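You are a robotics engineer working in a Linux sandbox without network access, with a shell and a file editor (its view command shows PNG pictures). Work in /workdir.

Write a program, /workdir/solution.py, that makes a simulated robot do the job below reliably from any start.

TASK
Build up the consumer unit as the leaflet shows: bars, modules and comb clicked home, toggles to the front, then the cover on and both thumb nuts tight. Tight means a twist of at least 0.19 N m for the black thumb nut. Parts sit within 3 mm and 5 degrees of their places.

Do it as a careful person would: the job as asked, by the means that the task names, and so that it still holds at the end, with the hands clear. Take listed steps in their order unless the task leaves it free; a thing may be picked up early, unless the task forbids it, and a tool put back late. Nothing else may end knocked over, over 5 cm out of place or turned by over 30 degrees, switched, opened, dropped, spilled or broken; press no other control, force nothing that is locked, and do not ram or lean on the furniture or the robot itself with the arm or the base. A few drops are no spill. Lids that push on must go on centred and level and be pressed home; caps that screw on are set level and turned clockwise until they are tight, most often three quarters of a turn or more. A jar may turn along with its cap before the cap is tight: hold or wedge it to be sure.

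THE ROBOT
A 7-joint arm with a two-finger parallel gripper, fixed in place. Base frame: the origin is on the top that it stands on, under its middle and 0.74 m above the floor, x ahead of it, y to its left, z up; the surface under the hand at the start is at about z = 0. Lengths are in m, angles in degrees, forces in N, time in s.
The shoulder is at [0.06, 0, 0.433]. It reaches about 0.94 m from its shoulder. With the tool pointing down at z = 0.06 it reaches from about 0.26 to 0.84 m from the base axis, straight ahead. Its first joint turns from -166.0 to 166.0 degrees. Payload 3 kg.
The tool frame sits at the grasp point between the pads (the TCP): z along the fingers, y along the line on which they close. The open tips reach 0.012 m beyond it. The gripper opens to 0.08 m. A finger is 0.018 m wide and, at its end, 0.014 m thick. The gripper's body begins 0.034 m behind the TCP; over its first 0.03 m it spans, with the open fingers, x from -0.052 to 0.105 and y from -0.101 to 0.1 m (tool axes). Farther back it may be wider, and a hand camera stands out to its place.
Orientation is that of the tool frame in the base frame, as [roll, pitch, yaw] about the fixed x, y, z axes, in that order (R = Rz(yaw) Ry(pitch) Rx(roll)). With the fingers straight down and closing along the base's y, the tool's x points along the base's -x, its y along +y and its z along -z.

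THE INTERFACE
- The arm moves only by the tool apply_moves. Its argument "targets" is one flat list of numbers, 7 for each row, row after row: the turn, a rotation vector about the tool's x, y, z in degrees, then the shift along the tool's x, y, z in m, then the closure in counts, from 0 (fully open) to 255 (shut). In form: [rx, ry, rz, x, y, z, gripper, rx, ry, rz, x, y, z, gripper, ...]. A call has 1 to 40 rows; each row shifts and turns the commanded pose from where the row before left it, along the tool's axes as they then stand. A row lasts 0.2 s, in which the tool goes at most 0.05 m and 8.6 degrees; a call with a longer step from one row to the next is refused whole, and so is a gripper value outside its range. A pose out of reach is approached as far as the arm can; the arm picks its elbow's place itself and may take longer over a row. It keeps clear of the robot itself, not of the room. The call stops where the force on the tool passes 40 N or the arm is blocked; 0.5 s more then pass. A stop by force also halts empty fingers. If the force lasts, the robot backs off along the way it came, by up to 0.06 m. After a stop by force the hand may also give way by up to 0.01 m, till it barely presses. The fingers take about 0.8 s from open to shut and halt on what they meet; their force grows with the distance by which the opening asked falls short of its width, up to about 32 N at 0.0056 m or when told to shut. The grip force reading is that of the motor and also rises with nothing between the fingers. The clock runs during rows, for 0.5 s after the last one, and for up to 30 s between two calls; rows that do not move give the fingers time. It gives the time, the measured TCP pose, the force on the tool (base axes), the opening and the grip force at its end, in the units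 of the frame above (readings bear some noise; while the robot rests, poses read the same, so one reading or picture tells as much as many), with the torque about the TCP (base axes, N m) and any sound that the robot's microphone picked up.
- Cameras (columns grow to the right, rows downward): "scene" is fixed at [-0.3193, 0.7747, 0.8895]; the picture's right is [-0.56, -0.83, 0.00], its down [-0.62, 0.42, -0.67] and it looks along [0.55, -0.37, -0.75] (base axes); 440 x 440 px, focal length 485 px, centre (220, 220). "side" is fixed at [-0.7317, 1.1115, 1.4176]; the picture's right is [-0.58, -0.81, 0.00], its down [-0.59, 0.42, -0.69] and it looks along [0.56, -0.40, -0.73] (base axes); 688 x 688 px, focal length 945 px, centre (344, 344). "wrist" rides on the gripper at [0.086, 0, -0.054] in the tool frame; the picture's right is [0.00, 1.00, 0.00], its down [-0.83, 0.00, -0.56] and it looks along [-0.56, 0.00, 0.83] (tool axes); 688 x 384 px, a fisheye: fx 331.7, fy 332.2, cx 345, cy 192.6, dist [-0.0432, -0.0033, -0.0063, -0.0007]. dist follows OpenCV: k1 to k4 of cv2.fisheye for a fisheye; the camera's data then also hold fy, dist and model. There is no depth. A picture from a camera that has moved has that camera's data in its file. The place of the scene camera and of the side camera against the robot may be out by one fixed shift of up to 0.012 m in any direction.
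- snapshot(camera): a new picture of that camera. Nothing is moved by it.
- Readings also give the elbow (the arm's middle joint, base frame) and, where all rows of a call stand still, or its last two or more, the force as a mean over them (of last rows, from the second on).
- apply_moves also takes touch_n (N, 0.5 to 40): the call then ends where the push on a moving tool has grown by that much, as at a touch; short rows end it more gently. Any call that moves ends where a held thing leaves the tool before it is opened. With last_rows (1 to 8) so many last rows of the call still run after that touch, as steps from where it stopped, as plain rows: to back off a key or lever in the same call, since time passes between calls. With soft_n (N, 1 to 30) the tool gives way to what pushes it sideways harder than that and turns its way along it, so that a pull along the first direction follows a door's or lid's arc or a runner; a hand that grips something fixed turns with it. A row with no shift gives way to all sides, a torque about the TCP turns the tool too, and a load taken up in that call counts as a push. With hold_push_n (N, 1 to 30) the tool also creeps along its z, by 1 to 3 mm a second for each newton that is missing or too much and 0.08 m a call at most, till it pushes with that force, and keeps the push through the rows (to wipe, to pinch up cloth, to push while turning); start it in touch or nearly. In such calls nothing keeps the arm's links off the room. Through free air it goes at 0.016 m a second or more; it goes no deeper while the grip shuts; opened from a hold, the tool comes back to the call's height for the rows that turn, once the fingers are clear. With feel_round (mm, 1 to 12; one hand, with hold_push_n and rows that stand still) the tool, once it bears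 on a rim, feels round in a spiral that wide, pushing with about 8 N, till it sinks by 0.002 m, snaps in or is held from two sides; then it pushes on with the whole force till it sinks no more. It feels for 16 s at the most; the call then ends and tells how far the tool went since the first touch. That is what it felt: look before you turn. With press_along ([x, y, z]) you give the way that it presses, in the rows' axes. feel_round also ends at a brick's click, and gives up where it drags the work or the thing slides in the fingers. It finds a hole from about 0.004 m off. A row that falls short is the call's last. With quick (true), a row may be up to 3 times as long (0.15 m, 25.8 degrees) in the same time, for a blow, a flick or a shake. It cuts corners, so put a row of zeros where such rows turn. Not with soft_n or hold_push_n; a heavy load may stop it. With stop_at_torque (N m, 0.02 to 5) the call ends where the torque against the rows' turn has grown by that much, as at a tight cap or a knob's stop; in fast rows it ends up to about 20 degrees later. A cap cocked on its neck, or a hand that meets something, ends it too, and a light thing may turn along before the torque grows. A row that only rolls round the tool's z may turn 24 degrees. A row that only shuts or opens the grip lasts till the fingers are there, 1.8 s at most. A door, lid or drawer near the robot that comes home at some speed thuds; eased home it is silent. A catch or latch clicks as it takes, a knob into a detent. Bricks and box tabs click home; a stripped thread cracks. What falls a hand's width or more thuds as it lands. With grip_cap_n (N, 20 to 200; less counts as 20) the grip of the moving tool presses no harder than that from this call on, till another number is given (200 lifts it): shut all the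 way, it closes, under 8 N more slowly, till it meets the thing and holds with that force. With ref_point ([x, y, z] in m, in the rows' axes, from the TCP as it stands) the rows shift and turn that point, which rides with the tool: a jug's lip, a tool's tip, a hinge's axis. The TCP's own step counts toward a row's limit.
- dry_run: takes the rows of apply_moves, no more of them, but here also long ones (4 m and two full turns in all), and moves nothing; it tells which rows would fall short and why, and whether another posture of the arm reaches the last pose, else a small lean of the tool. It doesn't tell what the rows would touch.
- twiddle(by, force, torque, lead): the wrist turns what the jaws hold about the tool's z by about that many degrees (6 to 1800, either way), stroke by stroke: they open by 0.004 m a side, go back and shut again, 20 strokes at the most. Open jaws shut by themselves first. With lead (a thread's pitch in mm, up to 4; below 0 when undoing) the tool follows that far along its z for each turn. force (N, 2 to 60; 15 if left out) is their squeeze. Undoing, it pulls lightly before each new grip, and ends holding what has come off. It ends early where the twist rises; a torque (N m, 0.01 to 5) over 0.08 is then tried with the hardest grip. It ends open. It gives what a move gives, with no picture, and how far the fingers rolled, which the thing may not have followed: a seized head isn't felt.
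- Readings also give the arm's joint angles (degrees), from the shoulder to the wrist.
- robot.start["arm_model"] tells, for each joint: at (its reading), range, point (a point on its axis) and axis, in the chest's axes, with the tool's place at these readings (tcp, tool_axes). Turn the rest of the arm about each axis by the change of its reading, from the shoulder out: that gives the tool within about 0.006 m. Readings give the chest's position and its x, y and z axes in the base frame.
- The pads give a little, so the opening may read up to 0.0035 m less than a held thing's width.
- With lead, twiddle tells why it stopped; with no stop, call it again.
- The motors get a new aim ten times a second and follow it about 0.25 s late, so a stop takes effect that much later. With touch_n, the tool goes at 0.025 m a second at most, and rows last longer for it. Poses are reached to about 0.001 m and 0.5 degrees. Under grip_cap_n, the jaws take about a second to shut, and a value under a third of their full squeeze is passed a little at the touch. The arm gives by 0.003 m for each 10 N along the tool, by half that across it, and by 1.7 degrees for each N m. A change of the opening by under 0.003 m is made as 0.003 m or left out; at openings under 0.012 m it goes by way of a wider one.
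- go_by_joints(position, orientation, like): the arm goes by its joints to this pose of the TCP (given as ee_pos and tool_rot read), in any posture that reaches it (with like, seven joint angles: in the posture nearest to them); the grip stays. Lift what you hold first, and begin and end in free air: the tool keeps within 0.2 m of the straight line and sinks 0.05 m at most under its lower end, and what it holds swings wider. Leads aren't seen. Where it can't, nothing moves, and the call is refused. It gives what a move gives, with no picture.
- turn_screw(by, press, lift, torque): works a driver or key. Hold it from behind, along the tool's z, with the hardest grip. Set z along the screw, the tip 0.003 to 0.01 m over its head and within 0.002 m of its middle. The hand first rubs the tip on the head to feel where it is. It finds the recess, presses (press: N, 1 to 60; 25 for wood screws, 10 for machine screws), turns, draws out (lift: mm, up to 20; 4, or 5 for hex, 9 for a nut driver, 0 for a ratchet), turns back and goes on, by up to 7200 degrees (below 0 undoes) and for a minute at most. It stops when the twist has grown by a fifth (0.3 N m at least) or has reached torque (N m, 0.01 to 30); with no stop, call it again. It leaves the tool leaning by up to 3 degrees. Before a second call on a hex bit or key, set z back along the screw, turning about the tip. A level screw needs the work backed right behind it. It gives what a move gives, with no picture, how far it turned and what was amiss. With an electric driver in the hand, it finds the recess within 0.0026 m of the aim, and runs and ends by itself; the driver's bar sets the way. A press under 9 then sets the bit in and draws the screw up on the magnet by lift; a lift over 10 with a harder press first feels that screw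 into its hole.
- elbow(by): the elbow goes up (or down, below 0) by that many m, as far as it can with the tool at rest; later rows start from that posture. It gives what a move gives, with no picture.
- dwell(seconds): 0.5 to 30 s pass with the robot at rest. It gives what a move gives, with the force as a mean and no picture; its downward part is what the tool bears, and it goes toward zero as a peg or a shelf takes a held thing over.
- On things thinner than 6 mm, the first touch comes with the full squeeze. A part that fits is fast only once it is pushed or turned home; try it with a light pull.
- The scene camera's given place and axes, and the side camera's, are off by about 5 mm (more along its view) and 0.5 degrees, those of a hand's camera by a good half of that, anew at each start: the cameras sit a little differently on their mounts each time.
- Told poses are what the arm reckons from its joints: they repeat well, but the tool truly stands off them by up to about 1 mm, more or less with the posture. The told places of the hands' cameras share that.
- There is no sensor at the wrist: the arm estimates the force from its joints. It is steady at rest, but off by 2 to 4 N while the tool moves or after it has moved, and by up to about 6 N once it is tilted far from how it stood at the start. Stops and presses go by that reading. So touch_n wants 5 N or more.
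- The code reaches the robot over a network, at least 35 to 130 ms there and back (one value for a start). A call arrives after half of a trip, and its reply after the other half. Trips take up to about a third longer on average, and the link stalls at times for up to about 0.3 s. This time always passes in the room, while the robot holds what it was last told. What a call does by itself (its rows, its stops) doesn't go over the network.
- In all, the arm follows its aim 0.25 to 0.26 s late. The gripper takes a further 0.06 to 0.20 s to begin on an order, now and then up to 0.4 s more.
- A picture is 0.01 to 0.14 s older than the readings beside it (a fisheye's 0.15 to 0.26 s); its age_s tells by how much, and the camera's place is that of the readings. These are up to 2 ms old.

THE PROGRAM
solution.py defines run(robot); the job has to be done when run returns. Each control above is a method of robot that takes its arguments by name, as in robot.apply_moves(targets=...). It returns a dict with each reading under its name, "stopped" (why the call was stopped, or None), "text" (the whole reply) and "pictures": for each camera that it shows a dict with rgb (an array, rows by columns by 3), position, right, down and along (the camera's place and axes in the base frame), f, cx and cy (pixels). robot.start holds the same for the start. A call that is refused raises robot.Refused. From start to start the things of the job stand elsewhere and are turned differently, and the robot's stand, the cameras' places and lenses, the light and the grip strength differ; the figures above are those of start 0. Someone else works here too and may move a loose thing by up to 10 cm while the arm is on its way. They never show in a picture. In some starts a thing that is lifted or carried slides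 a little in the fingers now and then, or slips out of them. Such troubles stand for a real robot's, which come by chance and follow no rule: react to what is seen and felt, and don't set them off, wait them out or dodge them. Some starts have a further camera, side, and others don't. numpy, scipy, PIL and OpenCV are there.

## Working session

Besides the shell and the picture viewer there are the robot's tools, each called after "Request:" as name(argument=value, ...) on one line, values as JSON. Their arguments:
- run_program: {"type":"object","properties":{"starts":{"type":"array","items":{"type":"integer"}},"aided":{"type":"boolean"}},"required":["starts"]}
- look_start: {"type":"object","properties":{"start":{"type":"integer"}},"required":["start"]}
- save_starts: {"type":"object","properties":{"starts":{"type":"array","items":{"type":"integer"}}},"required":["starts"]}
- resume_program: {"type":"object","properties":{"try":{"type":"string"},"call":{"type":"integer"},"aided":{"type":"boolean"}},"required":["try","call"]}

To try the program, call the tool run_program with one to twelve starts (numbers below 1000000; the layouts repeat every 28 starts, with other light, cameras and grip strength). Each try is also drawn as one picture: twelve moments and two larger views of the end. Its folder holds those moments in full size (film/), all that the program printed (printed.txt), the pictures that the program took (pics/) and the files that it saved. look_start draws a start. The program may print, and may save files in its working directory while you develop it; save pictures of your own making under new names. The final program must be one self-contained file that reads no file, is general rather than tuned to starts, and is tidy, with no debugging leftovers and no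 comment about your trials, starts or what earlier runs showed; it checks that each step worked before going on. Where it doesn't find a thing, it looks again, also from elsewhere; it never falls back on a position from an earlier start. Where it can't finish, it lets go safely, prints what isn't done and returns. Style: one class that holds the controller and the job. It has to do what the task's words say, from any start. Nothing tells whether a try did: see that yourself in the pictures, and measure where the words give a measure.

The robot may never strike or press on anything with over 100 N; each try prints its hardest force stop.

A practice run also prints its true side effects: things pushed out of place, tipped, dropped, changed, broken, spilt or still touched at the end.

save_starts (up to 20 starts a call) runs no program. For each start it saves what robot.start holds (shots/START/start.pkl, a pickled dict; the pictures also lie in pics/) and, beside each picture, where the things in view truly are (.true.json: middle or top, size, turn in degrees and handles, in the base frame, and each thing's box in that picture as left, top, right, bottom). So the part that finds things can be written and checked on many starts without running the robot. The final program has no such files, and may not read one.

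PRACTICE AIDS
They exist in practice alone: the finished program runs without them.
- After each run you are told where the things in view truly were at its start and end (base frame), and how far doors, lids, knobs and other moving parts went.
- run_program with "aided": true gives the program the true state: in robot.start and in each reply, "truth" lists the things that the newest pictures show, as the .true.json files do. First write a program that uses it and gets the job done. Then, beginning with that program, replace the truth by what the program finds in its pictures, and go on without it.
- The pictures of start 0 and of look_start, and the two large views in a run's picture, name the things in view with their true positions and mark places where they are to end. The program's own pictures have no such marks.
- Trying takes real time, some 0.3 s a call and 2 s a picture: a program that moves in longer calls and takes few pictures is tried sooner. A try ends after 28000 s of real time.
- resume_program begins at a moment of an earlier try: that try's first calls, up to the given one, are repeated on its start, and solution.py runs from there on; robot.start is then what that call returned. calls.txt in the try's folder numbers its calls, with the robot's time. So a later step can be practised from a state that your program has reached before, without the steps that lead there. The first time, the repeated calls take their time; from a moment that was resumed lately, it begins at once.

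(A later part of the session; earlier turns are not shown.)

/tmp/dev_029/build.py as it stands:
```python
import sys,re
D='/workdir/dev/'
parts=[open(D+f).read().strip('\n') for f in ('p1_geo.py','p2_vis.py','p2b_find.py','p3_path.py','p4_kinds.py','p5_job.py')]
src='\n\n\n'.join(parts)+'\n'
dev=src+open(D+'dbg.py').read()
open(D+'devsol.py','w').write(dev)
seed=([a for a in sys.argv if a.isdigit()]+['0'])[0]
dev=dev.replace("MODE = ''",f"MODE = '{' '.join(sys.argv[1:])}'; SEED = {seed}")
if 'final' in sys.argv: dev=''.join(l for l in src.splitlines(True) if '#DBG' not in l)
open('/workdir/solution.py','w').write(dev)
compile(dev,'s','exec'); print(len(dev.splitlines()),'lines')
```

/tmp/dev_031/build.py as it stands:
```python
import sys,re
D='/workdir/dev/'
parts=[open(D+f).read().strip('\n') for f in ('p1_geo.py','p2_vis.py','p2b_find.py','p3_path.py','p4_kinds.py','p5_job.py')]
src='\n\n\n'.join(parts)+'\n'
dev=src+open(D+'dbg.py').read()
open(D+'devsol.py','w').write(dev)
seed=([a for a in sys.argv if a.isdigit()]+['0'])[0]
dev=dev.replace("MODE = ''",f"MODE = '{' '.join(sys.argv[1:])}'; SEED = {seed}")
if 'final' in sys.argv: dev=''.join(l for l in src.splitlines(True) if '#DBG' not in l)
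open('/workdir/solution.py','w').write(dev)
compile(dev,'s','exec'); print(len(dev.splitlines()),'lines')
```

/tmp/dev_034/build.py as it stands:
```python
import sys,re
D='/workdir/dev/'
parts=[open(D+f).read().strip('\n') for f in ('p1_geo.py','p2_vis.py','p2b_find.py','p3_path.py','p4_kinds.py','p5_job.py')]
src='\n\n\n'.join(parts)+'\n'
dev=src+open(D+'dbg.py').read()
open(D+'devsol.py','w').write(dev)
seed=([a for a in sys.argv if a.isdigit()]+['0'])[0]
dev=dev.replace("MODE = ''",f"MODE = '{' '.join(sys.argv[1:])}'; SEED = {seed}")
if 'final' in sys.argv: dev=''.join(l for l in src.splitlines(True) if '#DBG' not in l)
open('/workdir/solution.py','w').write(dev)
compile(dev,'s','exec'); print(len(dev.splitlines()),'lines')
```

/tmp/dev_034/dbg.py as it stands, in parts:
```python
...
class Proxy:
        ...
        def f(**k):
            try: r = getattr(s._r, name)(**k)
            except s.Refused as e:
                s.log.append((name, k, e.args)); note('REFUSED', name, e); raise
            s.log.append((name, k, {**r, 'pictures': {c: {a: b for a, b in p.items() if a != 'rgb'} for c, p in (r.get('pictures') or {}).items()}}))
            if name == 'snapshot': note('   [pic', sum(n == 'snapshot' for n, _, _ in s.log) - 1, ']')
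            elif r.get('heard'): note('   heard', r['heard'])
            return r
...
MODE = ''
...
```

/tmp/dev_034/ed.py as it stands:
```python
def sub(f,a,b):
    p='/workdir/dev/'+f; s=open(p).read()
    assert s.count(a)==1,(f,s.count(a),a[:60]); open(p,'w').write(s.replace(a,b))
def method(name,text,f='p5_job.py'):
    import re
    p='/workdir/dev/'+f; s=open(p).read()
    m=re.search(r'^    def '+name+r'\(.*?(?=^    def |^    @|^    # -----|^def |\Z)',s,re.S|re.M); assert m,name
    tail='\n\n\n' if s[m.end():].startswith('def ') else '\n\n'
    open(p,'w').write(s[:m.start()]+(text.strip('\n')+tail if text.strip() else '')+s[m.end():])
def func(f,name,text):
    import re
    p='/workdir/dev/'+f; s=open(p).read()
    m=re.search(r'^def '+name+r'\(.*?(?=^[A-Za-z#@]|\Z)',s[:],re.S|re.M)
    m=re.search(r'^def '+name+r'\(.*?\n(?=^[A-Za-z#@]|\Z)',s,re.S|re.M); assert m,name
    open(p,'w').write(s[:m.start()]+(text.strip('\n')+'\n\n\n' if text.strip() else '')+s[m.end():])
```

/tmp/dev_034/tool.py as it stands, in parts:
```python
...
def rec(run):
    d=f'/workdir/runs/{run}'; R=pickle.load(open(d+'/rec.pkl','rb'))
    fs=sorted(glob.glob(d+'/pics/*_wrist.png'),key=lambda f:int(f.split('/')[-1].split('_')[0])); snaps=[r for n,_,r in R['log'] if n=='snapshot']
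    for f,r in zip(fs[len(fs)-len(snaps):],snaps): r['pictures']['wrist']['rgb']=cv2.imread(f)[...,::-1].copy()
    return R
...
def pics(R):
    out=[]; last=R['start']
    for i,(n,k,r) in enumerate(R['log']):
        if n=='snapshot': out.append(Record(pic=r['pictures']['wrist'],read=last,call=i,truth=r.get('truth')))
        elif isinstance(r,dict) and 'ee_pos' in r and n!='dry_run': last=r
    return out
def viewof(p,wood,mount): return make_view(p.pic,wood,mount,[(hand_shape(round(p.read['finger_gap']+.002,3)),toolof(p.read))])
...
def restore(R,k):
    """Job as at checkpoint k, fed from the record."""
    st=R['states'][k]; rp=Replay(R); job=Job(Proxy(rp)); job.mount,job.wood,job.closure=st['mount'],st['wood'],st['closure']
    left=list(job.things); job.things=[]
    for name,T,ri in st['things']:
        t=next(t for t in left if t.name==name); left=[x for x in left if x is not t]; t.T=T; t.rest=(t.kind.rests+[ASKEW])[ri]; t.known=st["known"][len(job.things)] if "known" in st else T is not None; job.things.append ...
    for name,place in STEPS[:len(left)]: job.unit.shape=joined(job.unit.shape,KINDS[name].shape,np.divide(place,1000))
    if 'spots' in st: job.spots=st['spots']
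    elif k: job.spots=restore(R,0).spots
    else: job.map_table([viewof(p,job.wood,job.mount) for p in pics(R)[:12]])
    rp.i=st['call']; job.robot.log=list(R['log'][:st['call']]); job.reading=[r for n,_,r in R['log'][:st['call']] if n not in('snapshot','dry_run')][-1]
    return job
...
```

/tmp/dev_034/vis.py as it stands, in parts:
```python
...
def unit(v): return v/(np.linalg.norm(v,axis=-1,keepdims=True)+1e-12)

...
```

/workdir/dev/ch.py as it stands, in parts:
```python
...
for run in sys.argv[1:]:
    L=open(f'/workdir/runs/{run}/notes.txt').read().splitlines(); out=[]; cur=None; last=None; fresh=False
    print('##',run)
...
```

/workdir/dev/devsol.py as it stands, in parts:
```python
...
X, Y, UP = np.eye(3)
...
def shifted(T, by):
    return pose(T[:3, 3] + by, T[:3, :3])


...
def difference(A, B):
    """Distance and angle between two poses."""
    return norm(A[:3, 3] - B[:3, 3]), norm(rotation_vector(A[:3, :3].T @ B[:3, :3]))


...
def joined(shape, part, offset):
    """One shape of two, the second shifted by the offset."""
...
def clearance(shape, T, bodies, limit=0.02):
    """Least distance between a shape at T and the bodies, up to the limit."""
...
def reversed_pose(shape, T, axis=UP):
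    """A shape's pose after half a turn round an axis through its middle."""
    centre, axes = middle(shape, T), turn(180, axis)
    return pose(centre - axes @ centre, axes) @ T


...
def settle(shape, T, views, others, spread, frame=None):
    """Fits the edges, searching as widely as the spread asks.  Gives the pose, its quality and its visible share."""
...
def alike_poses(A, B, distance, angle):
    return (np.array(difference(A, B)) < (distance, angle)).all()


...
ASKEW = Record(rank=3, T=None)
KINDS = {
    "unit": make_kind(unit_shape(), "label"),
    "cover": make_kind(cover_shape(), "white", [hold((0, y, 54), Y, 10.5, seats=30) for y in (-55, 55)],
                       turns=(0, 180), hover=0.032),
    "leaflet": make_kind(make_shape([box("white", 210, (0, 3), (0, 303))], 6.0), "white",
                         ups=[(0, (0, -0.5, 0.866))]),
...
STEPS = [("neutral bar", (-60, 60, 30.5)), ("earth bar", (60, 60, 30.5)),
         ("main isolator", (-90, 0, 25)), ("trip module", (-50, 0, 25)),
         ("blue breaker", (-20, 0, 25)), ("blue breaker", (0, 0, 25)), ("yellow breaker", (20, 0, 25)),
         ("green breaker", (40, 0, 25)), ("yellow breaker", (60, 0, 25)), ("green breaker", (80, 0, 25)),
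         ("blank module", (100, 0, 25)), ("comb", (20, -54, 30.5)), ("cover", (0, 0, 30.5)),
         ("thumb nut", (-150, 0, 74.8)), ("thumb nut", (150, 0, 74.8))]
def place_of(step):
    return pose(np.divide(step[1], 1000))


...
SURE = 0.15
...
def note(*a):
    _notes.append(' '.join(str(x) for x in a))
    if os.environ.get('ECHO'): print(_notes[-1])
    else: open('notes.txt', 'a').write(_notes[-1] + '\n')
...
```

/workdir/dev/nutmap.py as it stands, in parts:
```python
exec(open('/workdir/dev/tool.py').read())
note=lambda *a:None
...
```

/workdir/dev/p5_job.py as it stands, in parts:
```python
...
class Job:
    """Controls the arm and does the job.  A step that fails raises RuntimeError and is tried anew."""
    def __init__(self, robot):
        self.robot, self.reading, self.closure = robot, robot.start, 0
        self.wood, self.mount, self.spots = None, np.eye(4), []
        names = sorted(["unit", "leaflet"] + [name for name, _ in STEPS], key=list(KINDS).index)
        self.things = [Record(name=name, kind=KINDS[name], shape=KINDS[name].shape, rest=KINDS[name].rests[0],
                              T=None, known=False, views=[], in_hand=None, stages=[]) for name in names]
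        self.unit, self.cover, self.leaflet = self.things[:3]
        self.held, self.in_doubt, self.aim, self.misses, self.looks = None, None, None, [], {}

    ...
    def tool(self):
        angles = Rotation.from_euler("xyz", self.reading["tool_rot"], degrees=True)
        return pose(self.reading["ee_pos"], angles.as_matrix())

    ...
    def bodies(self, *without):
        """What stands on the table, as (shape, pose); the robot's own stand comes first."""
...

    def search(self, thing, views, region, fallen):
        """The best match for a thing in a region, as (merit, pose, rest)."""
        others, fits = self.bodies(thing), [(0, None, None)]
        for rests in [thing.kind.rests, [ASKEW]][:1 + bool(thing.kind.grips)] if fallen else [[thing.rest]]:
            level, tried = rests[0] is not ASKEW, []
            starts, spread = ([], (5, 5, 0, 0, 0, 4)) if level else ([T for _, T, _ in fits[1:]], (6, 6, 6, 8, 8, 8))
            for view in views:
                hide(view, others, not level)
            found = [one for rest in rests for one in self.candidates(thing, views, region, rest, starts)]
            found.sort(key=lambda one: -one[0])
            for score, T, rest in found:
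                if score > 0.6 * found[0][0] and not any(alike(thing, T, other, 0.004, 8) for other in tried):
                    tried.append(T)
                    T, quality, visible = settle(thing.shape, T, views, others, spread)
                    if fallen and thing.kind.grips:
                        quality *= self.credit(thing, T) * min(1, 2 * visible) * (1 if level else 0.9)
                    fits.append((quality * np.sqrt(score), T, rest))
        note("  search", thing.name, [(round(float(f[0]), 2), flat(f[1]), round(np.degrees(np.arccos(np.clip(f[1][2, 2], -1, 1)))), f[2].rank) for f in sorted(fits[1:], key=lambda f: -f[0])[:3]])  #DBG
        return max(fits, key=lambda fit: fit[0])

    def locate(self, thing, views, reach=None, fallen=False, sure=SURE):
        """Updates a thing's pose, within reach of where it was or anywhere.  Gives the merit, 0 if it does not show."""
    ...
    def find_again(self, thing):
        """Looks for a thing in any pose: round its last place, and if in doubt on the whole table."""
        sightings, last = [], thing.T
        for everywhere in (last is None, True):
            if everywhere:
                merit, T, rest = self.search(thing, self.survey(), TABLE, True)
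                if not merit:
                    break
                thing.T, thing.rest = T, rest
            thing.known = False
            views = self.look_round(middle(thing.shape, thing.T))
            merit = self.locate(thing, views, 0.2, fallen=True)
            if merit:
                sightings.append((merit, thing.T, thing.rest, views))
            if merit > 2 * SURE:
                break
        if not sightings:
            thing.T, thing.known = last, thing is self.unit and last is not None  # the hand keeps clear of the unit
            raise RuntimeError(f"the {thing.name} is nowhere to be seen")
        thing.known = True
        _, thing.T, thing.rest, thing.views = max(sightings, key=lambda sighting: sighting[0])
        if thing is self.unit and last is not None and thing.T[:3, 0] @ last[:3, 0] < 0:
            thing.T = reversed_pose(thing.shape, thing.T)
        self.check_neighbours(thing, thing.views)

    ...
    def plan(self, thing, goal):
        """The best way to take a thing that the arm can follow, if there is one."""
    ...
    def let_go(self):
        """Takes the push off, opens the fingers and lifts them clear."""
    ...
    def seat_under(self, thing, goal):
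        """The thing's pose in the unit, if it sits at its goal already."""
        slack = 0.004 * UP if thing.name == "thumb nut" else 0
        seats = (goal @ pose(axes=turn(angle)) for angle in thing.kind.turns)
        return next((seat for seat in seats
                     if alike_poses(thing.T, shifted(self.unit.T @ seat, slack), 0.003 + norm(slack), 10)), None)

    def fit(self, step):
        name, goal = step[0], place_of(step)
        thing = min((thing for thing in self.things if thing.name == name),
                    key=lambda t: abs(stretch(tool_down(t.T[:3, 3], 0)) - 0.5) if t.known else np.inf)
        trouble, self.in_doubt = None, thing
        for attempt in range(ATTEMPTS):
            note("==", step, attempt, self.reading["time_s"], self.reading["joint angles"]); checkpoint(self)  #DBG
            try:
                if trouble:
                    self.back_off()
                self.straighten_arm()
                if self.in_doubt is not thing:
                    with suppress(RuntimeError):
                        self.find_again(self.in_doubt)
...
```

```bash
cd /workdir && cat > /tmp/u.py <<'E'
exec(open('/workdir/dev/tool.py').read())
import re,collections
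neg=collections.defaultdict(list); pos=collections.defaultdict(list)
for run in ('032_start11','032_start20','032_start26','032_start45','033_start28','033_start33','035_start68'):
    R=rec(run); P=pics(R)
    L=open(f'/workdir/runs/{run}/notes.txt').read().splitlines()
    k=-1; done=set()
    for i,l in enumerate(L):
        if l.startswith('SKIP'): break
        if l.startswith('=='): k+=1; step=eval(re.match(r"== (\(.*?\)\))",l)[1])
        if '[pic' in l: p=int(l.split()[1])
        if l.startswith('  search') and k>=0 and all('[pic' in x for x in L[i-3:i]) and '[pic' not in L[i-4] and step not in done:
            done.add(step); job=restore(R,k); views=[viewof(q,job.wood,job.mount) for q in P[p-2:p+1]]
            n=STEPS.index(step)
            for m,d in((n,neg),(n-1,pos)):
                if m<0: continue
                sh=KINDS['unit'].shape
                for name,place in STEPS[:m]: sh=joined(sh,KINDS[name].shape,np.divide(place,1000))
                S=job.unit.T@place_of(STEPS[m])
                T,q,vis=settle(KINDS[STEPS[m][0]].shape,shifted(S,.002*UP),views,[(sh,job.unit.T)],(2,2,4,2,2,2))
                d[STEPS[m][0]].append('%d/%d/%.0f'%(q*100,vis*100,difference(T,S)[0]*1e3))
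for n in neg: print(n,'\n  neg',*neg[n],'\n  pos',*pos[n])
E
python3 dev/build.py; python3 /tmp/u.py
```

```text
1854 lines
earth bar 
  neg 11/99/1 11/99/1 12/100/4 11/99/2 12/98/2 11/99/2 
  pos 45/99/1 37/93/9 54/98/3 69/99/1
main isolator 
  neg 9/100/6 10/100/6 13/99/14 9/100/15 
  pos 66/99/0 66/99/1 69/100/1 61/99/1 66/100/1 66/100/1
trip module 
  neg 22/33/13 31/80/11 30/89/19 24/49/4 23/91/8 24/81/9 
  pos 83/100/1 73/100/2 73/100/2 68/91/0 81/100/0
blue breaker 
  neg 12/74/6 12/84/3 13/32/2 16/85/4 13/29/2 12/46/4 13/100/7 15/34/5 
  pos 44/39/1 52/30/1 54/32/2 51/36/1 50/41/1 62/100/1 50/43/1 59/41/1
green breaker 
  neg 11/36/5 14/20/4 13/15/6 12/36/2 16/28/2 5/24/1 9/37/5 12/29/1 12/34/5 9/25/2 
  pos 68/100/1 48/24/1 41/29/1 37/22/2 50/34/1 48/74/1
blank module 
  neg 48/99/10 30/24/3 46/49/4 
  pos 85/100/2 88/52/1 90/65/2 78/65/1 74/66/0 87/47/1 75/47/1
comb 
  neg 6/99/2 11/92/10 6/86/8 6/99/1 7/99/3 6/87/8 7/98/1 
  pos 65/97/2 63/87/2 52/99/1 57/100/2 67/89/1 65/62/1
cover 
  neg 86/41/44 31/68/17 60/48/35 71/46/44 32/60/11 43/63/26 
  pos 84/92/1 66/68/1
thumb nut 
  neg 7/100/7 2/100/9 5/100/7 7/100/6 8/95/2 5/100/3 
  pos 62/100/1 61/100/1 56/100/0 66/100/2
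neutral bar 
  neg 12/99/1 11/98/1 12/98/2 10/100/2 13/98/2 
  pos 55/99/1 44/97/5 62/99/1 61/98/1 45/96/5 43/89/10
yellow breaker 
  neg 13/27/3 16/40/4 11/36/8 13/33/2 15/24/4 15/100/4 8/37/3 18/33/3 
  pos 41/32/0 45/25/1 48/26/2 61/47/1 35/31/0 35/22/1 57/52/1 42/33/1 33/29/1 29/26/2
```

```bash
cd /workdir && cat > /tmp/e.py <<'E'
exec(open('/workdir/dev/ed.py').read())
J='p5_job.py'
sub(J,'T=None, known=False, views=[], in_hand=None, stages=[])','T=None, known=False, goal=None, views=[], in_hand=None, stages=[])')
sub(J,'''    def search(self, thing''','''    def match_in_seat(self, thing, views):
        """How well a thing shows in its place in the unit, as (merit, pose, rest)."""
        seat = self.unit.T @ thing.goal
        T, quality, _ = settle(thing.shape, shifted(seat, 0.002 * UP), views, self.bodies(thing), (1, 1, 3, 1, 1, 1))
        upon = shifted(seat, max(0, (T - seat)[2, 3]) * UP)
        return quality * (quality > 0.25 and alike_poses(T, upon, 0.003, 8)), upon, ASKEW

    def search(self, thing''')
sub(J,'''        return max(fits, key=lambda fit: fit[0])

    def locate''','''        merit, T, rest = max(fits, key=lambda fit: fit[0])
        if thing is self.unit and merit and thing.T is not None and T[:3, 0] @ thing.T[:3, 0] < 0:
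            T = reversed_pose(thing.shape, T)  # its front and back look much alike
        return merit, T, rest

    def locate''')
sub(J,'''        note("  search", thing.name''','''        if fallen and thing.goal is not None:
            fits.append(self.match_in_seat(thing, views))
        note("  search", thing.name''')
sub(J,'''        if thing is self.unit and last is not None and thing.T[:3, 0] @ last[:3, 0] < 0:
            thing.T = reversed_pose(thing.shape, thing.T)
''','')
sub(J,'''            merit = self.locate(thing, views, 0.2, fallen=True)
''','''            if self.unit.known and clearance(thing.shape, thing.T, [(self.unit.shape, self.unit.T)], 0.1) < 0.1:
                self.locate(self.unit, views, 0.12, sure=3 * SURE)
            merit = self.locate(thing, views, 0.2, fallen=True)
''')
sub(J,'''        trouble, self.in_doubt = None, thing
''','''        trouble, self.in_doubt, thing.goal = None, thing, goal
''')
sub('tool.py',"    if 'spots' in st:","    for t in job.things: t.goal=None\n    if 'spots' in st:")
E
python3 /tmp/e.py; python3 dev/build.py; cat > /tmp/u.py <<'E'
exec(open('/workdir/dev/tool.py').read())
R=rec('035_start66'); P=pics(R)
for p in (131,150,155,171):
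    k=max(i for i,s in enumerate(R['states']) if s['call']<P[p].call); job=restore(R,k)
    views=[viewof(q,job.wood,job.mount) for q in P[p-2:p+1]]
    th=job.things[-1]; th.goal=place_of(STEPS[-1]); job.look_round=lambda place:views
    job.find_again(th); print(job.seat_under(th,th.goal) is not None)
    job.can_follow=lambda p:True; job.plan(th,th.goal)
E
python3 /tmp/u.py
```

```text
1866 lines
  search unit [(0.62, (460, 85, 0, -133), 0, 0)]
  search thumb nut [(0.66, (357, -24, 75, -133), 0, 3), (0.28, (355, -26, 74, -131), 19, 3), (0.2, (353, -27, 93, -127), 148, 3)]
True
  plan thumb nut 5.32 [ 0.3  -4.58  0.09 19.58 -5.03 14.13] 0.041 (370, -200, 0, -58) [ 0.  0. 20.] [ 0.  0. 20.]
  search unit [(0.59, (461, 69, 0, -130), 0, 0)]
  search thumb nut [(0.66, (365, -46, 75, -130), 0, 3), (0.18, (368, -42, 75, -166), 29, 3), (0.16, (359, -46, 93, -93), 146, 3)]
True
  plan thumb nut 5.27 [ 0.31 -8.39  0.09 38.39 -9.32 11.76] 0.041 (370, -240, 0, -115) [ 0.  0. 20.] [ 0.  0. 20.]
  search unit [(0.6, (457, 59, 0, -128), 0, 0), (0.59, (457, 59, 0, -128), 0, 0), (0.28, (457, 59, 0, 52), 0, 0)]
  search thumb nut [(0.68, (365, -59, 75, -128), 0, 3), (0.18, (361, -60, 94, -157), 157, 3), (0.17, (359, -60, 93, -96), 147, 3)]
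True
  plan thumb nut 5.27 [  0.31 -10.8    0.09  40.8   -9.8   11.36] 0.041 (370, -240, 0, -113) [ 0.  0. 20.] [ 0.  0. 20.]
  search unit [(0.6, (451, 31, 0, -122), 0, 0), (0.27, (451, 31, 0, 58), 0, 0), (0.27, (472, 65, 0, -122), 0, 0)]
  search thumb nut [(0.65, (372, -97, 75, -122), 0, 3), (0.14, (375, -103, 92, 83), 132, 3), (0.1, (381, -92, 86, 120), 96, 3)]
True
  plan thumb nut 5.16 [  0.33 -17.14   0.09  32.14  -5.32   8.47] 0.041 (330, -240, 0, -92) [ 0.  0. 20.] [ 0.  0. 20.]
```

```bash
cd /workdir && cat >> dev/dbg.py <<'E'
if 'hiccup' in MODE:
    _install, _press, _tighten = Job.install, Job.press, Job.tighten
    def _h_install(self, seat):
        thing = self.held
        if not hasattr(self, 'rng'): self.rng = np.random.default_rng(int(self.wood.sum() * 1000) + SEED)
        first = not hasattr(thing, 'hic'); thing.hic = first and self.rng.random() < 0.55
        _install(self, seat)
        if first: raise RuntimeError('HICCUP after')
    def _early(f):
        def g(self, target):
            if self.held and getattr(self.held, 'hic', False):
                self.held.hic = False; self.let_go(); raise RuntimeError('HICCUP before')
            return f(self, target)
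        return g
    Job.install, Job.press, Job.tighten = _h_install, _early(_press), _early(_tighten)
    ATTEMPTS = 5
    print = lambda *a, _p=print: None if 'HICCUP' in str(a[0]) else _p(*a)
E
python3 dev/build.py hiccup 1
```

```text
1883 lines
```

Request:
run_program(starts=[10,56])

```text
start 10: the program ran to its end; ended at 2758 s after 985 calls; force stops 0; side effects: none; picture: runs/036_start10/film.png
truly, at the start (base frame, m): consumer unit middle [0.458, 0.091, 0.045], turned -135.0 degrees; white front cover middle [0.262, -0.244, 0.031], turned -31.0 degrees; main isolator middle [0.673, 0.225, 0.037], turned -116.0 degrees; trip module middle [0.721, 0.294, 0.037], turned -137.0 degrees; blue breaker middle [0.537, 0.345, 0.037], turned -119.0 degrees; blue breaker middle [0.662, 0.436, 0.037], turned -139.0 degrees; yellow breaker middle [0.588, 0.376, 0.037], turned -131.0 degrees; green breaker middle [0.516, 0.458, 0.037], turned -105.0 degrees; yellow breaker middle [0.615, 0.538, 0.037], turned -160.0 degrees; green breaker middle [0.774, 0.312, 0.037], turned -133.0 degrees; blank module middle [0.749, 0.434, 0.033], turned -111.0 degrees; blue neutral bar middle [0.39, 0.346, 0.013], turned -125.0 degrees; green earth bar middle [0.401, 0.28, 0.013], turned -131.0 degrees; orange busbar comb middle [0.216, 0.133, 0.02], turned -139.0 degrees; black thumb nut middle [0.181, 0.03, 0.008], turned -132.0 degrees; black thumb nut middle [0.264, -0.025, 0.008], turned -137.0 degrees
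truly, at the end (base frame, m): consumer unit middle [0.456, 0.078, 0.045], turned -139.0 degrees; white front cover middle [0.455, 0.078, 0.062], turned 40.0 degrees; main isolator middle [0.525, 0.136, 0.062], turned -138.0 degrees; trip module middle [0.494, 0.111, 0.062], turned -139.0 degrees; blue breaker middle [0.471, 0.091, 0.062], turned -139.0 degrees; blue breaker middle [0.456, 0.078, 0.062], turned -139.0 degrees; yellow breaker middle [0.441, 0.065, 0.062], turned -139.0 degrees; green breaker middle [0.426, 0.052, 0.062], turned -139.0 degrees; yellow breaker middle [0.41, 0.039, 0.062], turned -139.0 degrees; green breaker middle [0.395, 0.026, 0.062], turned -139.0 degrees; blank module middle [0.38, 0.013, 0.058], turned -139.0 degrees; blue neutral bar middle [0.54, 0.072, 0.043], turned -140.0 degrees; green earth bar middle [0.449, -0.006, 0.043], turned -140.0 degrees; orange busbar comb middle [0.41, 0.101, 0.05], turned -140.0 degrees; black thumb nut middle [0.57, 0.176, 0.083], turned -112.0 degrees; black thumb nut middle [0.33, 0.24, 0.008], turned 53.0 degrees
Setback: the fingers closed to 0 mm on the thumb nut.
Setback: the thumb nut does not get tight.
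Setback: the thumb nut does not get tight.
Setback: the thumb nut does not get tight.
Stopped: the thumb nut could not be fitted. Not fitted: thumb nut, thumb nut.
time 2757.9 calls 985 cpu 735 MB 387

start 56: the program ran to its end; ended at 3390 s after 1026 calls; force stops 0; side effects: none; picture: runs/036_start56/film.png
truly, at the start (base frame, m): consumer unit middle [0.334, 0.3, 0.045], turned -94.0 degrees; white front cover middle [0.375, -0.052, 0.031], turned 0.0 degrees; main isolator middle [0.362, 0.546, 0.037], turned -98.0 degrees; trip module middle [0.412, 0.609, 0.037], turned -92.0 degrees; blue breaker middle [0.216, 0.532, 0.037], turned -91.0 degrees; blue breaker middle [0.142, 0.636, 0.037], turned -105.0 degrees; yellow breaker middle [0.248, 0.583, 0.037], turned -84.0 degrees; green breaker middle [0.244, 0.671, 0.037], turned -110.0 degrees; yellow breaker middle [0.168, 0.733, 0.037], turned -77.0 degrees; green breaker middle [0.424, 0.662, 0.037], turned -92.0 degrees; blank module middle [0.348, 0.751, 0.033], turned -59.0 degrees; blue neutral bar middle [0.181, 0.438, 0.013], turned -76.0 degrees; green earth bar middle [0.159, 0.312, 0.013], turned -105.0 degrees; orange busbar comb middle [0.17, 0.162, 0.02], turned -95.0 degrees; black thumb nut middle [0.296, 0.074, 0.008], turned -91.0 degrees; black thumb nut middle [0.441, 0.078, 0.008], turned -78.0 degrees
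truly, at the end (base frame, m): consumer unit middle [0.324, 0.294, 0.045], turned -99.0 degrees; white front cover middle [0.325, 0.294, 0.062], turned 81.0 degrees; main isolator middle [0.338, 0.383, 0.062], turned -99.0 degrees; trip module middle [0.332, 0.344, 0.062], turned -99.0 degrees; blue breaker middle [0.328, 0.314, 0.062], turned -99.0 degrees; blue breaker middle [0.325, 0.294, 0.062], turned -99.0 degrees; yellow breaker middle [0.322, 0.274, 0.062], turned -99.0 degrees; green breaker middle [0.319, 0.254, 0.062], turned -99.0 degrees; yellow breaker middle [0.316, 0.234, 0.062], turned -99.0 degrees; green breaker middle [0.313, 0.215, 0.062], turned -99.0 degrees; blank module middle [0.31, 0.195, 0.058], turned -99.0 degrees; blue neutral bar middle [0.393, 0.344, 0.043], turned -99.0 degrees; green earth bar middle [0.375, 0.225, 0.043], turned 81.0 degrees; orange busbar comb middle [0.275, 0.281, 0.05], turned -99.0 degrees; black thumb nut middle [0.347, 0.442, 0.083], turned -179.0 degrees; black thumb nut middle [0.441, 0.078, 0.008], turned -78.0 degrees
Setback: the neutral bar does not sit in its place.
Setback: the thumb nut does not get tight.
Setback: the thumb nut does not get tight.
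Setback: the thumb nut does not get tight.
Setback: the thumb nut does not get tight.
Setback: the thumb nut does not get tight.
Stopped: the thumb nut could not be fitted. Not fitted: thumb nut, thumb nut.
time 3389.9 calls 1026 cpu 744 MB 387
```

```bash
cd /workdir && grep -n "== ('thumb" -A400 runs/036_start56/notes.txt | grep -E "==|twiddle|SETB|search thumb|stopped|plan" | head -36 | cut -c1-170; grep -n "== ('thumb" -A400 runs/036_start10/notes.txt | grep -E "==|twiddle|SETB|search thumb|stopped|plan" | head -24 | cut -c1-170; sed -n '/== (.neutral/,/== (.main/p' runs/036_start56/notes.txt | grep -vE "\[pic|in hand|call|error" | cut -c1-170
```

```text
540:== ('thumb nut', (-150, 0, 74.8)) 0 1867.9 [69.8, 21.0, -21.6, 147.9, 31.4, 14.7, -62.7]
542-  plan thumb nut -0.29 [ 0.46 20.41  0.01 15.95  0.    0.  ] 0.041 seat [ 0.  0. 20.] [ 0.  0. 20.]
544-  search thumb nut [(0.52, (491, 160, 0, 138), 0, 0)]
545-  plan thumb nut -0.31 [ 0.46 20.36  0.01 24.64 -0.    0.  ] 0.041 seat [ 0.  0. 20.] [ 0.  0. 20.]
553-   stopped: stopped in row 6: it sank and bears again, or is held from two sides; the commanded pose is now the measured o [2.0, -2.3, 0.1]
554-   felt [-0.97 -0.62  6.43  0.15 -0.43  0.13] stopped in row 6: it sank and bears again, or is held from two sides; the commanded pose is now the measured one [2.0, -
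556-   twiddle None 900.0 [-0.22 -0.25 13.86] [-90.98   0.21   0.3 ] 0.0394 [69.3, 36.4, -9.4, 127.3, 19.2, 17.9, 77.0]
557-   twiddle None 900.0 [-0.42 -0.15 12.86] [-91.    -0.21  -0.4 ] 0.0392 [66.7, 36.2, -7.3, 127.9, 14.7, 16.2, 80.4]
558-   twiddle the twist at the wrist rose to the torque asked for 234.0 [-0.32 -0.15 15.66] [ 7.71  0.01 -0.1 ] 0.0393 [44.7, 36.1, 9.9, 127.6, -19.6, 17.6, 6.5]
559-   twiddle the twist at the wrist rose to the torque asked for 11.0 [-0.42 -0.35 17.16] [75.61  0.39 -0.1 ] 0.0393 [30.0, 38.9, 22.4, 126.0, -38.7, 21.8, -48.5]
560-   twiddle None 650.0 [-0.12 -0.45 16.06] [-59.06  -0.15   0.26] 0.0392 [65.9, 35.7, -6.8, 127.8, 12.9, 17.3, 49.8]
561-   twiddle the twist at the wrist rose to the torque asked for 21.0 [ 0.18  0.15 17.46] [69.73 -0.22 -0.02] 0.0393 [37.6, 37.1, 15.8, 126.8, -29.8, 19.7, -48.4]
562-   twiddle the twist at the wrist rose to the torque asked for 18.0 [ 0.28  0.15 16.96] [70.64  0.09 -0.03] 0.0393 [36.7, 37.3, 16.5, 126.7, -30.4, 19.6, -48.9]
563-   twiddle the twist at the wrist rose to the torque asked for 320.0 [ 0.28 -0.05 16.06] [-76.05   0.1    0.02] 0.0394 [65.4, 35.7, -6.4, 127.8, 13.1, 17.0, 66.5]
564-SETBACK the thumb nut does not get tight
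565:== ('thumb nut', (-150, 0, 74.8)) 1 2237.2 [36.9, 26.3, 18.2, 130.8, -18.9, 25.3, -22.1]
571-  search thumb nut [(0.68, (346, 442, 75, -99), 0, 3), (0.3, (345, 442, 75, -81), 6, 3), (0.15, (344, 439, 81, -83), 1, 0)]
572-  plan thumb nut 4.89 [ 0.53 57.08  0.09 47.92 -0.    0.  ] 0.041 (130, 440, 0, 156) [ 0.  0. 20.] [ 0.  0. 20.]
574-  search thumb nut [(0.72, (346, 442, 75, -99), 0, 3), (0.32, (345, 442, 75, 29), 2, 3), (0.3, (344, 442, 75, 156), 7, 3)]
575-  plan thumb nut 3.89 [ 0.53 57.08  0.09 47.92 -0.    0.  ] 0.041 (130, 440, 0, 156) [ 0.  0. 20.] [ 0.  0. 20.]
576-   twiddle the twist at the wrist rose to the torque asked for 21.0 [-0.73  0.29 16.7 ] [68.84 -0.15  0.17] 0.0393 [51.4, 35.5, 4.5, 127.9, -9.3, 17.0, -62.0]
577-   twiddle the twist at the wrist rose to the torque asked for 321.0 [-0.63 -0.11 17.  ] [-78.13  -0.59  -0.12] 0.0394 [75.4, 36.9, -14.6, 127.1, 26.2, 18.7, 59.6]
578-   twiddle the twist at the wrist rose to the torque asked for 366.0 [-0.33 -0.01 16.3 ] [-83.01  -0.5   -0.06] 0.0397 [71.1, 36.3, -11.1, 127.5, 20.1, 17.7, 68.8]
579-   twiddle the twist at the wrist rose to the torque asked for 366.0 [-1.13  0.39 16.4 ] [-81.71  -0.21   0.07] 0.0394 [67.2, 35.9, -7.9, 127.7, 14.8, 17.3, 71.2]
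580-   twiddle the twist at the wrist rose to the torque asked for 241.0 [-0.53 -0.01 16.6 ] [25.87 -0.04  0.09] 0.0394 [42.2, 36.4, 11.9, 127.2, -22.8, 18.4, -9.4]
581-   twiddle the twist at the wrist rose to the torque asked for 63.0 [-0.63 -0.51 16.4 ] [23.99 -0.09 -0.04] 0.0394 [42.0, 36.5, 12.0, 127.3, -23.4, 18.2, -7.1]
582-   twiddle the twist at the wrist rose to the torque asked for 63.0 [-0.33 -0.01 16.4 ] [23.59 -0.   -0.  ] 0.0394 [41.5, 36.6, 12.4, 127.1, -23.8, 18.4, -6.5]
583-   twiddle the twist at the wrist rose to the torque asked for 294.0 [-0.23 -0.11 16.7 ] [132.91   0.29   0.27] 0.0393 [22.0, 41.9, 29.6, 124.5, -48.3, 25.9, -99.7]
584-SETBACK the thumb nut does not get tight
585:== ('thumb nut', (-150, 0, 74.8)) 2 2620.1 [31.6, 38.5, 20.8, 126.0, -36.0, 21.3, -53.1]
591-  search thumb nut [(0.66, (347, 441, 75, -99), 0, 3), (0.31, (346, 441, 75, 6), 6, 3), (0.17, (342, 440, 76, -54), 26, 3)]
592-  plan thumb nut 4.89 [ 0.53 56.97  0.09 48.03 -0.    0.  ] 0.041 (130, 440, 0, 156) [ 0.  0. 20.] [ 0.  0. 20.]
594-  search thumb nut [(0.71, (347, 441, 75, -99), 0, 3), (0.35, (346, 442, 75, 130), 1, 3), (0.35, (346, 441, 75, -8), 2, 3)]
595-  plan thumb nut 3.89 [ 0.53 56.97  0.09 48.03 -0.    0.  ] 0.041 (130, 440, 0, 156) [ 0.  0. 20.] [ 0.  0. 20.]
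596-   twiddle the twist at the wrist rose to the torque asked for 123.0 [-0.67  0.45 16.1 ] [-56.66  -0.39  -0.14] 0.039 [78.9, 37.7, -17.5, 126.6, 31.9, 19.6, 34.1]
597-   twiddle the twist at the wrist rose to the torque asked for 45.0 [-1.07  0.65 16.7 ] [95.09  0.29  0.13] 0.0384 [43.8, 36.2, 10.5, 127.4, -19.6, 18.0, -81.1]
543:== ('thumb nut', (-150, 0, 74.8)) 0 1939.9 [31.0, 21.1, -20.5, 147.1, 28.8, 15.1, -56.9]
545-  plan thumb nut -0.35 [ 0.37 59.3   0.01 41.14  0.   -0.  ] 0.041 seat [ 0.  0. 20.] [ 0.  0. 20.]
547-  search thumb nut [(0.65, (251, 320, 0, -156), 0, 0)]
548-  plan thumb nut -0.36 [ 0.37 59.11  0.01 45.89 -0.   -0.  ] 0.041 seat [ 0.  0. 20.] [ 0.  0. 20.]
549-SETBACK the fingers closed to 0 mm on the thumb nut
550:== ('thumb nut', (-150, 0, 74.8)) 1 1956.8 [60.9, 42.1, -6.6, 147.3, -25.2, -10.1, -23.9]
555-  search thumb nut [(0.65, (275, 270, 0, 51), 0, 0), (0.59, (276, 270, 16, 6), 180, 2), (0.54, (275, 270, 19, 164), 174, 3)]
556-  search thumb nut [(0.65, (330, 240, 0, -36), 0, 0)]
557-  plan thumb nut -0.34 [ 0.35 51.4   0.01 38.6   0.    0.  ] 0.041 seat [ 0.  0. 20.] [ 0.  0. 20.]
559-  search thumb nut [(0.64, (275, 270, 0, 5), 0, 0), (0.54, (276, 269, -1, 124), 2, 3), (0.51, (275, 270, -1, -13), 3, 3)]
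560-  plan thumb nut -1.34 [ 0.35 51.36  0.01 38.64  0.   -0.  ] 0.041 seat [ 0.  0. 20.] [ 0.  0. 20.]
568-   stopped: stopped in row 6: it sank and bears again, or is held from two sides; the commanded pose is now the measured o [-0.8, 0.1, 1.1]
569-   felt [-1.7  -0.71  6.35  0.61 -0.36 -0.25] stopped in row 6: it sank and bears again, or is held from two sides; the commanded pose is now the measured one [-0.8, 
571-SETBACK HICCUP before
572:== ('thumb nut', (-150, 0, 74.8)) 2 2025.8 [55.1, 32.1, -33.1, 126.8, 35.2, 30.1, 86.0]
578-  search thumb nut [(0.82, (570, 175, 80, -140), 0, 3), (0.31, (569, 176, 81, -156), 0, 0), (0.17, (569, 176, 80, 100), 1, 3)]
579-  plan thumb nut -0.35 [ 0.54 18.98  0.09 41.02  0.    0.  ] 0.041 seat [ 0.  0. 20.] [ 0.  0. 20.]
581-  search thumb nut [(0.8, (570, 175, 80, -140), 0, 3), (0.2, (569, 176, 80, 34), 0, 3), (0.16, (561, 173, 92, -59), 64, 3)]
582-  plan thumb nut -1.35 [ 0.54 18.98  0.09 41.02  0.    0.  ] 0.041 seat [ 0.  0. 20.] [ 0.  0. 20.]
583-   twiddle None 900.0 [-0.23  1.09 14.1 ] [-91.2   -0.19   0.4 ] 0.0383 [40.0, 39.1, -17.3, 123.7, 30.2, 21.6, 70.0]
584-   twiddle None 900.0 [-0.23  1.29 14.6 ] [-91.12  -0.39   0.51] 0.0383 [37.0, 38.4, -14.7, 124.0, 25.3, 20.9, 73.5]
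585-   twiddle the twist at the wrist rose to the torque asked for 234.0 [-0.43  0.59 16.3 ] [25.54  0.    0.22] 0.0383 [11.1, 36.8, 6.4, 125.2, -12.1, 18.8, -16.8]
586-   twiddle the twist at the wrist rose to the torque asked for 29.0 [-0.73 -0.51 16.9 ] [59.44  0.48 -0.17] 0.0392 [3.1, 37.6, 12.9, 125.0, -22.5, 19.4, -43.7]
587-   twiddle the twist at the wrist rose to the torque asked for 1.0 [ 0.27 -0.71 16.6 ] [90.   0.   0.1] 0.0383 [-2.7, 38.8, 17.9, 123.9, -31.6, 21.7, -67.7]
== ('neutral bar', (-60, 60, 30.5)) 0 78.8 [18.3, 14.6, 23.9, 153.2, -24.6, 14.6, -101.7]
  plan neutral bar -0.32 [ 0.45 74.51  0.02 29.24 -0.    0.  ] 0.03 seat [ 0.  0. 20.] [ 0.  0. 20.]
  search neutral bar [(0.49, (181, 438, 0, -77), 0, 0), (0.2, (196, 372, 0, -79), 0, 0), (0.18, (187, 439, 0, -86), 0, 0)]
  plan neutral bar -1.32 [ 0.45 74.5   0.02 28.86 -0.    0.  ] 0.03 seat [ 0.  0. 20.] [ 0.  0. 20.]
   unit [-0.33 -0.16  0.   -0.    0.   -0.01] 0.69
   lowered [ 0.47  0.03  2.23  0.01  0.14 -0.3 ] [-1.0, -1.0, 1.4] None
   heard snap
   lowered [ 0.67  0.08  1.03  0.11  0.14 -0.3 ] [-2.1, -2.3, 0.1] snap
SETBACK HICCUP after
== ('neutral bar', (-60, 60, 30.5)) 1 131.8 [40.5, 31.7, 4.3, 135.1, -8.5, 13.8, -33.0]
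  search unit [(0.62, (335, 300, 0, -95), 0, 0), (0.6, (335, 300, 0, -95), 0, 0), (0.5, (335, 300, 0, 85), 0, 0)]
  search neutral bar [(0.47, (399, 355, 30, -95), 0, 3), (0.35, (235, 495, 88, -96), 93, 3), (0.34, (236, 491, 92, 83), 93, 3)]
  plan neutral bar -0.35 [ 0.49 46.29  0.05 39.09 -0.    0.  ] 0.03 seat [ 0.  0. 20.] [ 0.  0. 20.]
  search neutral bar [(0.51, (399, 355, 30, -95), 0, 3), (0.34, (398, 355, 30, -95), 1, 3), (0.03, (389, 316, 45, 118), 90, 1)]
  plan neutral bar -1.35 [ 0.49 46.29  0.05 39.09 -0.    0.  ] 0.03 seat [ 0.  0. 20.] [ 0.  0. 20.]
   lowered [-0.   -0.11 -0.    0.   -0.    0.  ] [-7.7, -5.9, 19.1] None
   pressed {} (399, 355, 46, -95) [-10.6, -8.8, 29.8] None
   pressed {'feel_round': 2} (392, 353, 45, -97) [2.1, -8.1, 12.2] None
   seated [ 2.42 -4.49  0.75  0.26 -0.57 -2.19] 0.59
SETBACK the neutral bar does not sit in its place
== ('neutral bar', (-60, 60, 30.5)) 2 203.9 [58.6, 31.7, -8.4, 136.0, 19.8, 13.2, -51.4]
  search unit [(0.61, (326, 300, 0, -96), 0, 0), (0.6, (326, 300, 0, -96), 0, 0), (0.51, (326, 300, 0, 84), 0, 0)]
  search neutral bar [(0.46, (392, 353, 30, -96), 0, 3), (0.36, (223, 531, 47, 81), 94, 3), (0.28, (231, 502, 80, 76), 99, 3)]
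  plan neutral bar -0.34 [ 0.48 46.72  0.05 37.   -0.    0.  ] 0.03 seat [ 0.  0. 20.] [ 0.  0. 20.]
  search neutral bar [(0.52, (392, 353, 30, -96), 0, 3), (0.35, (392, 353, 30, -96), 1, 3), (0.1, (392, 349, 26, -97), 17, 3)]
  plan neutral bar -1.34 [ 0.48 46.72  0.05 37.   -0.    0.  ] 0.03 seat [ 0.  0. 20.] [ 0.  0. 20.]
   lowered [-0.01 -0.64  0.   -0.    0.    0.  ] [-7.8, -7.7, 21.0] None
   pressed {} (392, 353, 47, -96) [-10.3, -10.0, 29.0] None
   pressed {'feel_round': 2} (390, 348, 46, -100) [7.3, 2.7, 9.1] None
   seated [ 2.28 -1.04  0.3   0.39 -0.57 -2.03] 0.58
== ('earth bar', (60, 60, 30.5)) 0 279.6 [53.2, 31.0, -4.4, 137.8, 12.3, 10.9, -43.0]
  plan earth bar -0.02 [  0.33  72.4    0.02 182.8    0.     0.  ] 0.03 seat [ 0.  0. 20.] [ 0.  0. 20.]
  search earth bar [(0.48, (158, 312, 0, 75), 0, 0), (0.17, (165, 310, 0, -96), 0, 0), (0.16, (151, 310, 0, 64), 0, 0)]
  plan earth bar -1.02 [  0.33  72.46   0.02 182.64   0.    -0.  ] 0.03 seat [ 0.  0. 20.] [ 0.  0. 20.]
   unit [ 2.38 -5.5  -0.   -0.   -0.   -2.58] 0.71
   lowered [-0.35  0.35  1.21  0.19  0.12 -0.1 ] [0.1, 0.5, 0.3] None
SETBACK HICCUP before
== ('earth bar', (60, 60, 30.5)) 1 325.8 [60.1, 12.0, -19.3, 157.0, 18.4, 12.6, -57.9]
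  search unit [(0.56, (321, 297, 0, -99), 0, 0), (0.53, (321, 297, 0, -99), 0, 0), (0.37, (321, 297, 0, 81), 0, 0)]
  search earth bar [(0.45, (371, 228, 31, -99), 0, 3), (0.19, (368, 229, 30, -99), 9, 3), (0.14, (372, 228, 32, -102), 0, 0)]
  plan earth bar -0.36 [ 0.39 36.27  0.05 44.75 -0.    0.  ] 0.03 seat [ 0.  0. 20.] [ 0.  0. 20.]
  search earth bar [(0.47, (371, 228, 32, -99), 0, 3), (0.33, (370, 228, 32, -99), 2, 3), (0.03, (381, 204, 29, -99), 43, 3)]
  plan earth bar -1.36 [ 0.39 36.27  0.05 44.75 -0.    0.  ] 0.03 seat [ 0.  0. 20.] [ 0.  0. 20.]
   heard snap
   lowered [ 0.05 -0.62  0.43 -0.1   0.    0.  ] [-7.9, -3.4, 23.5] snap
   seated [ 0.2  -0.23  0.02 -0.54 -0.44 -0.1 ] 0.55
== ('main isolator', (-90, 0, 25)) 0 382.4 [39.0, 25.2, -0.1, 153.9, 11.4, 0.5, -53.4]
```

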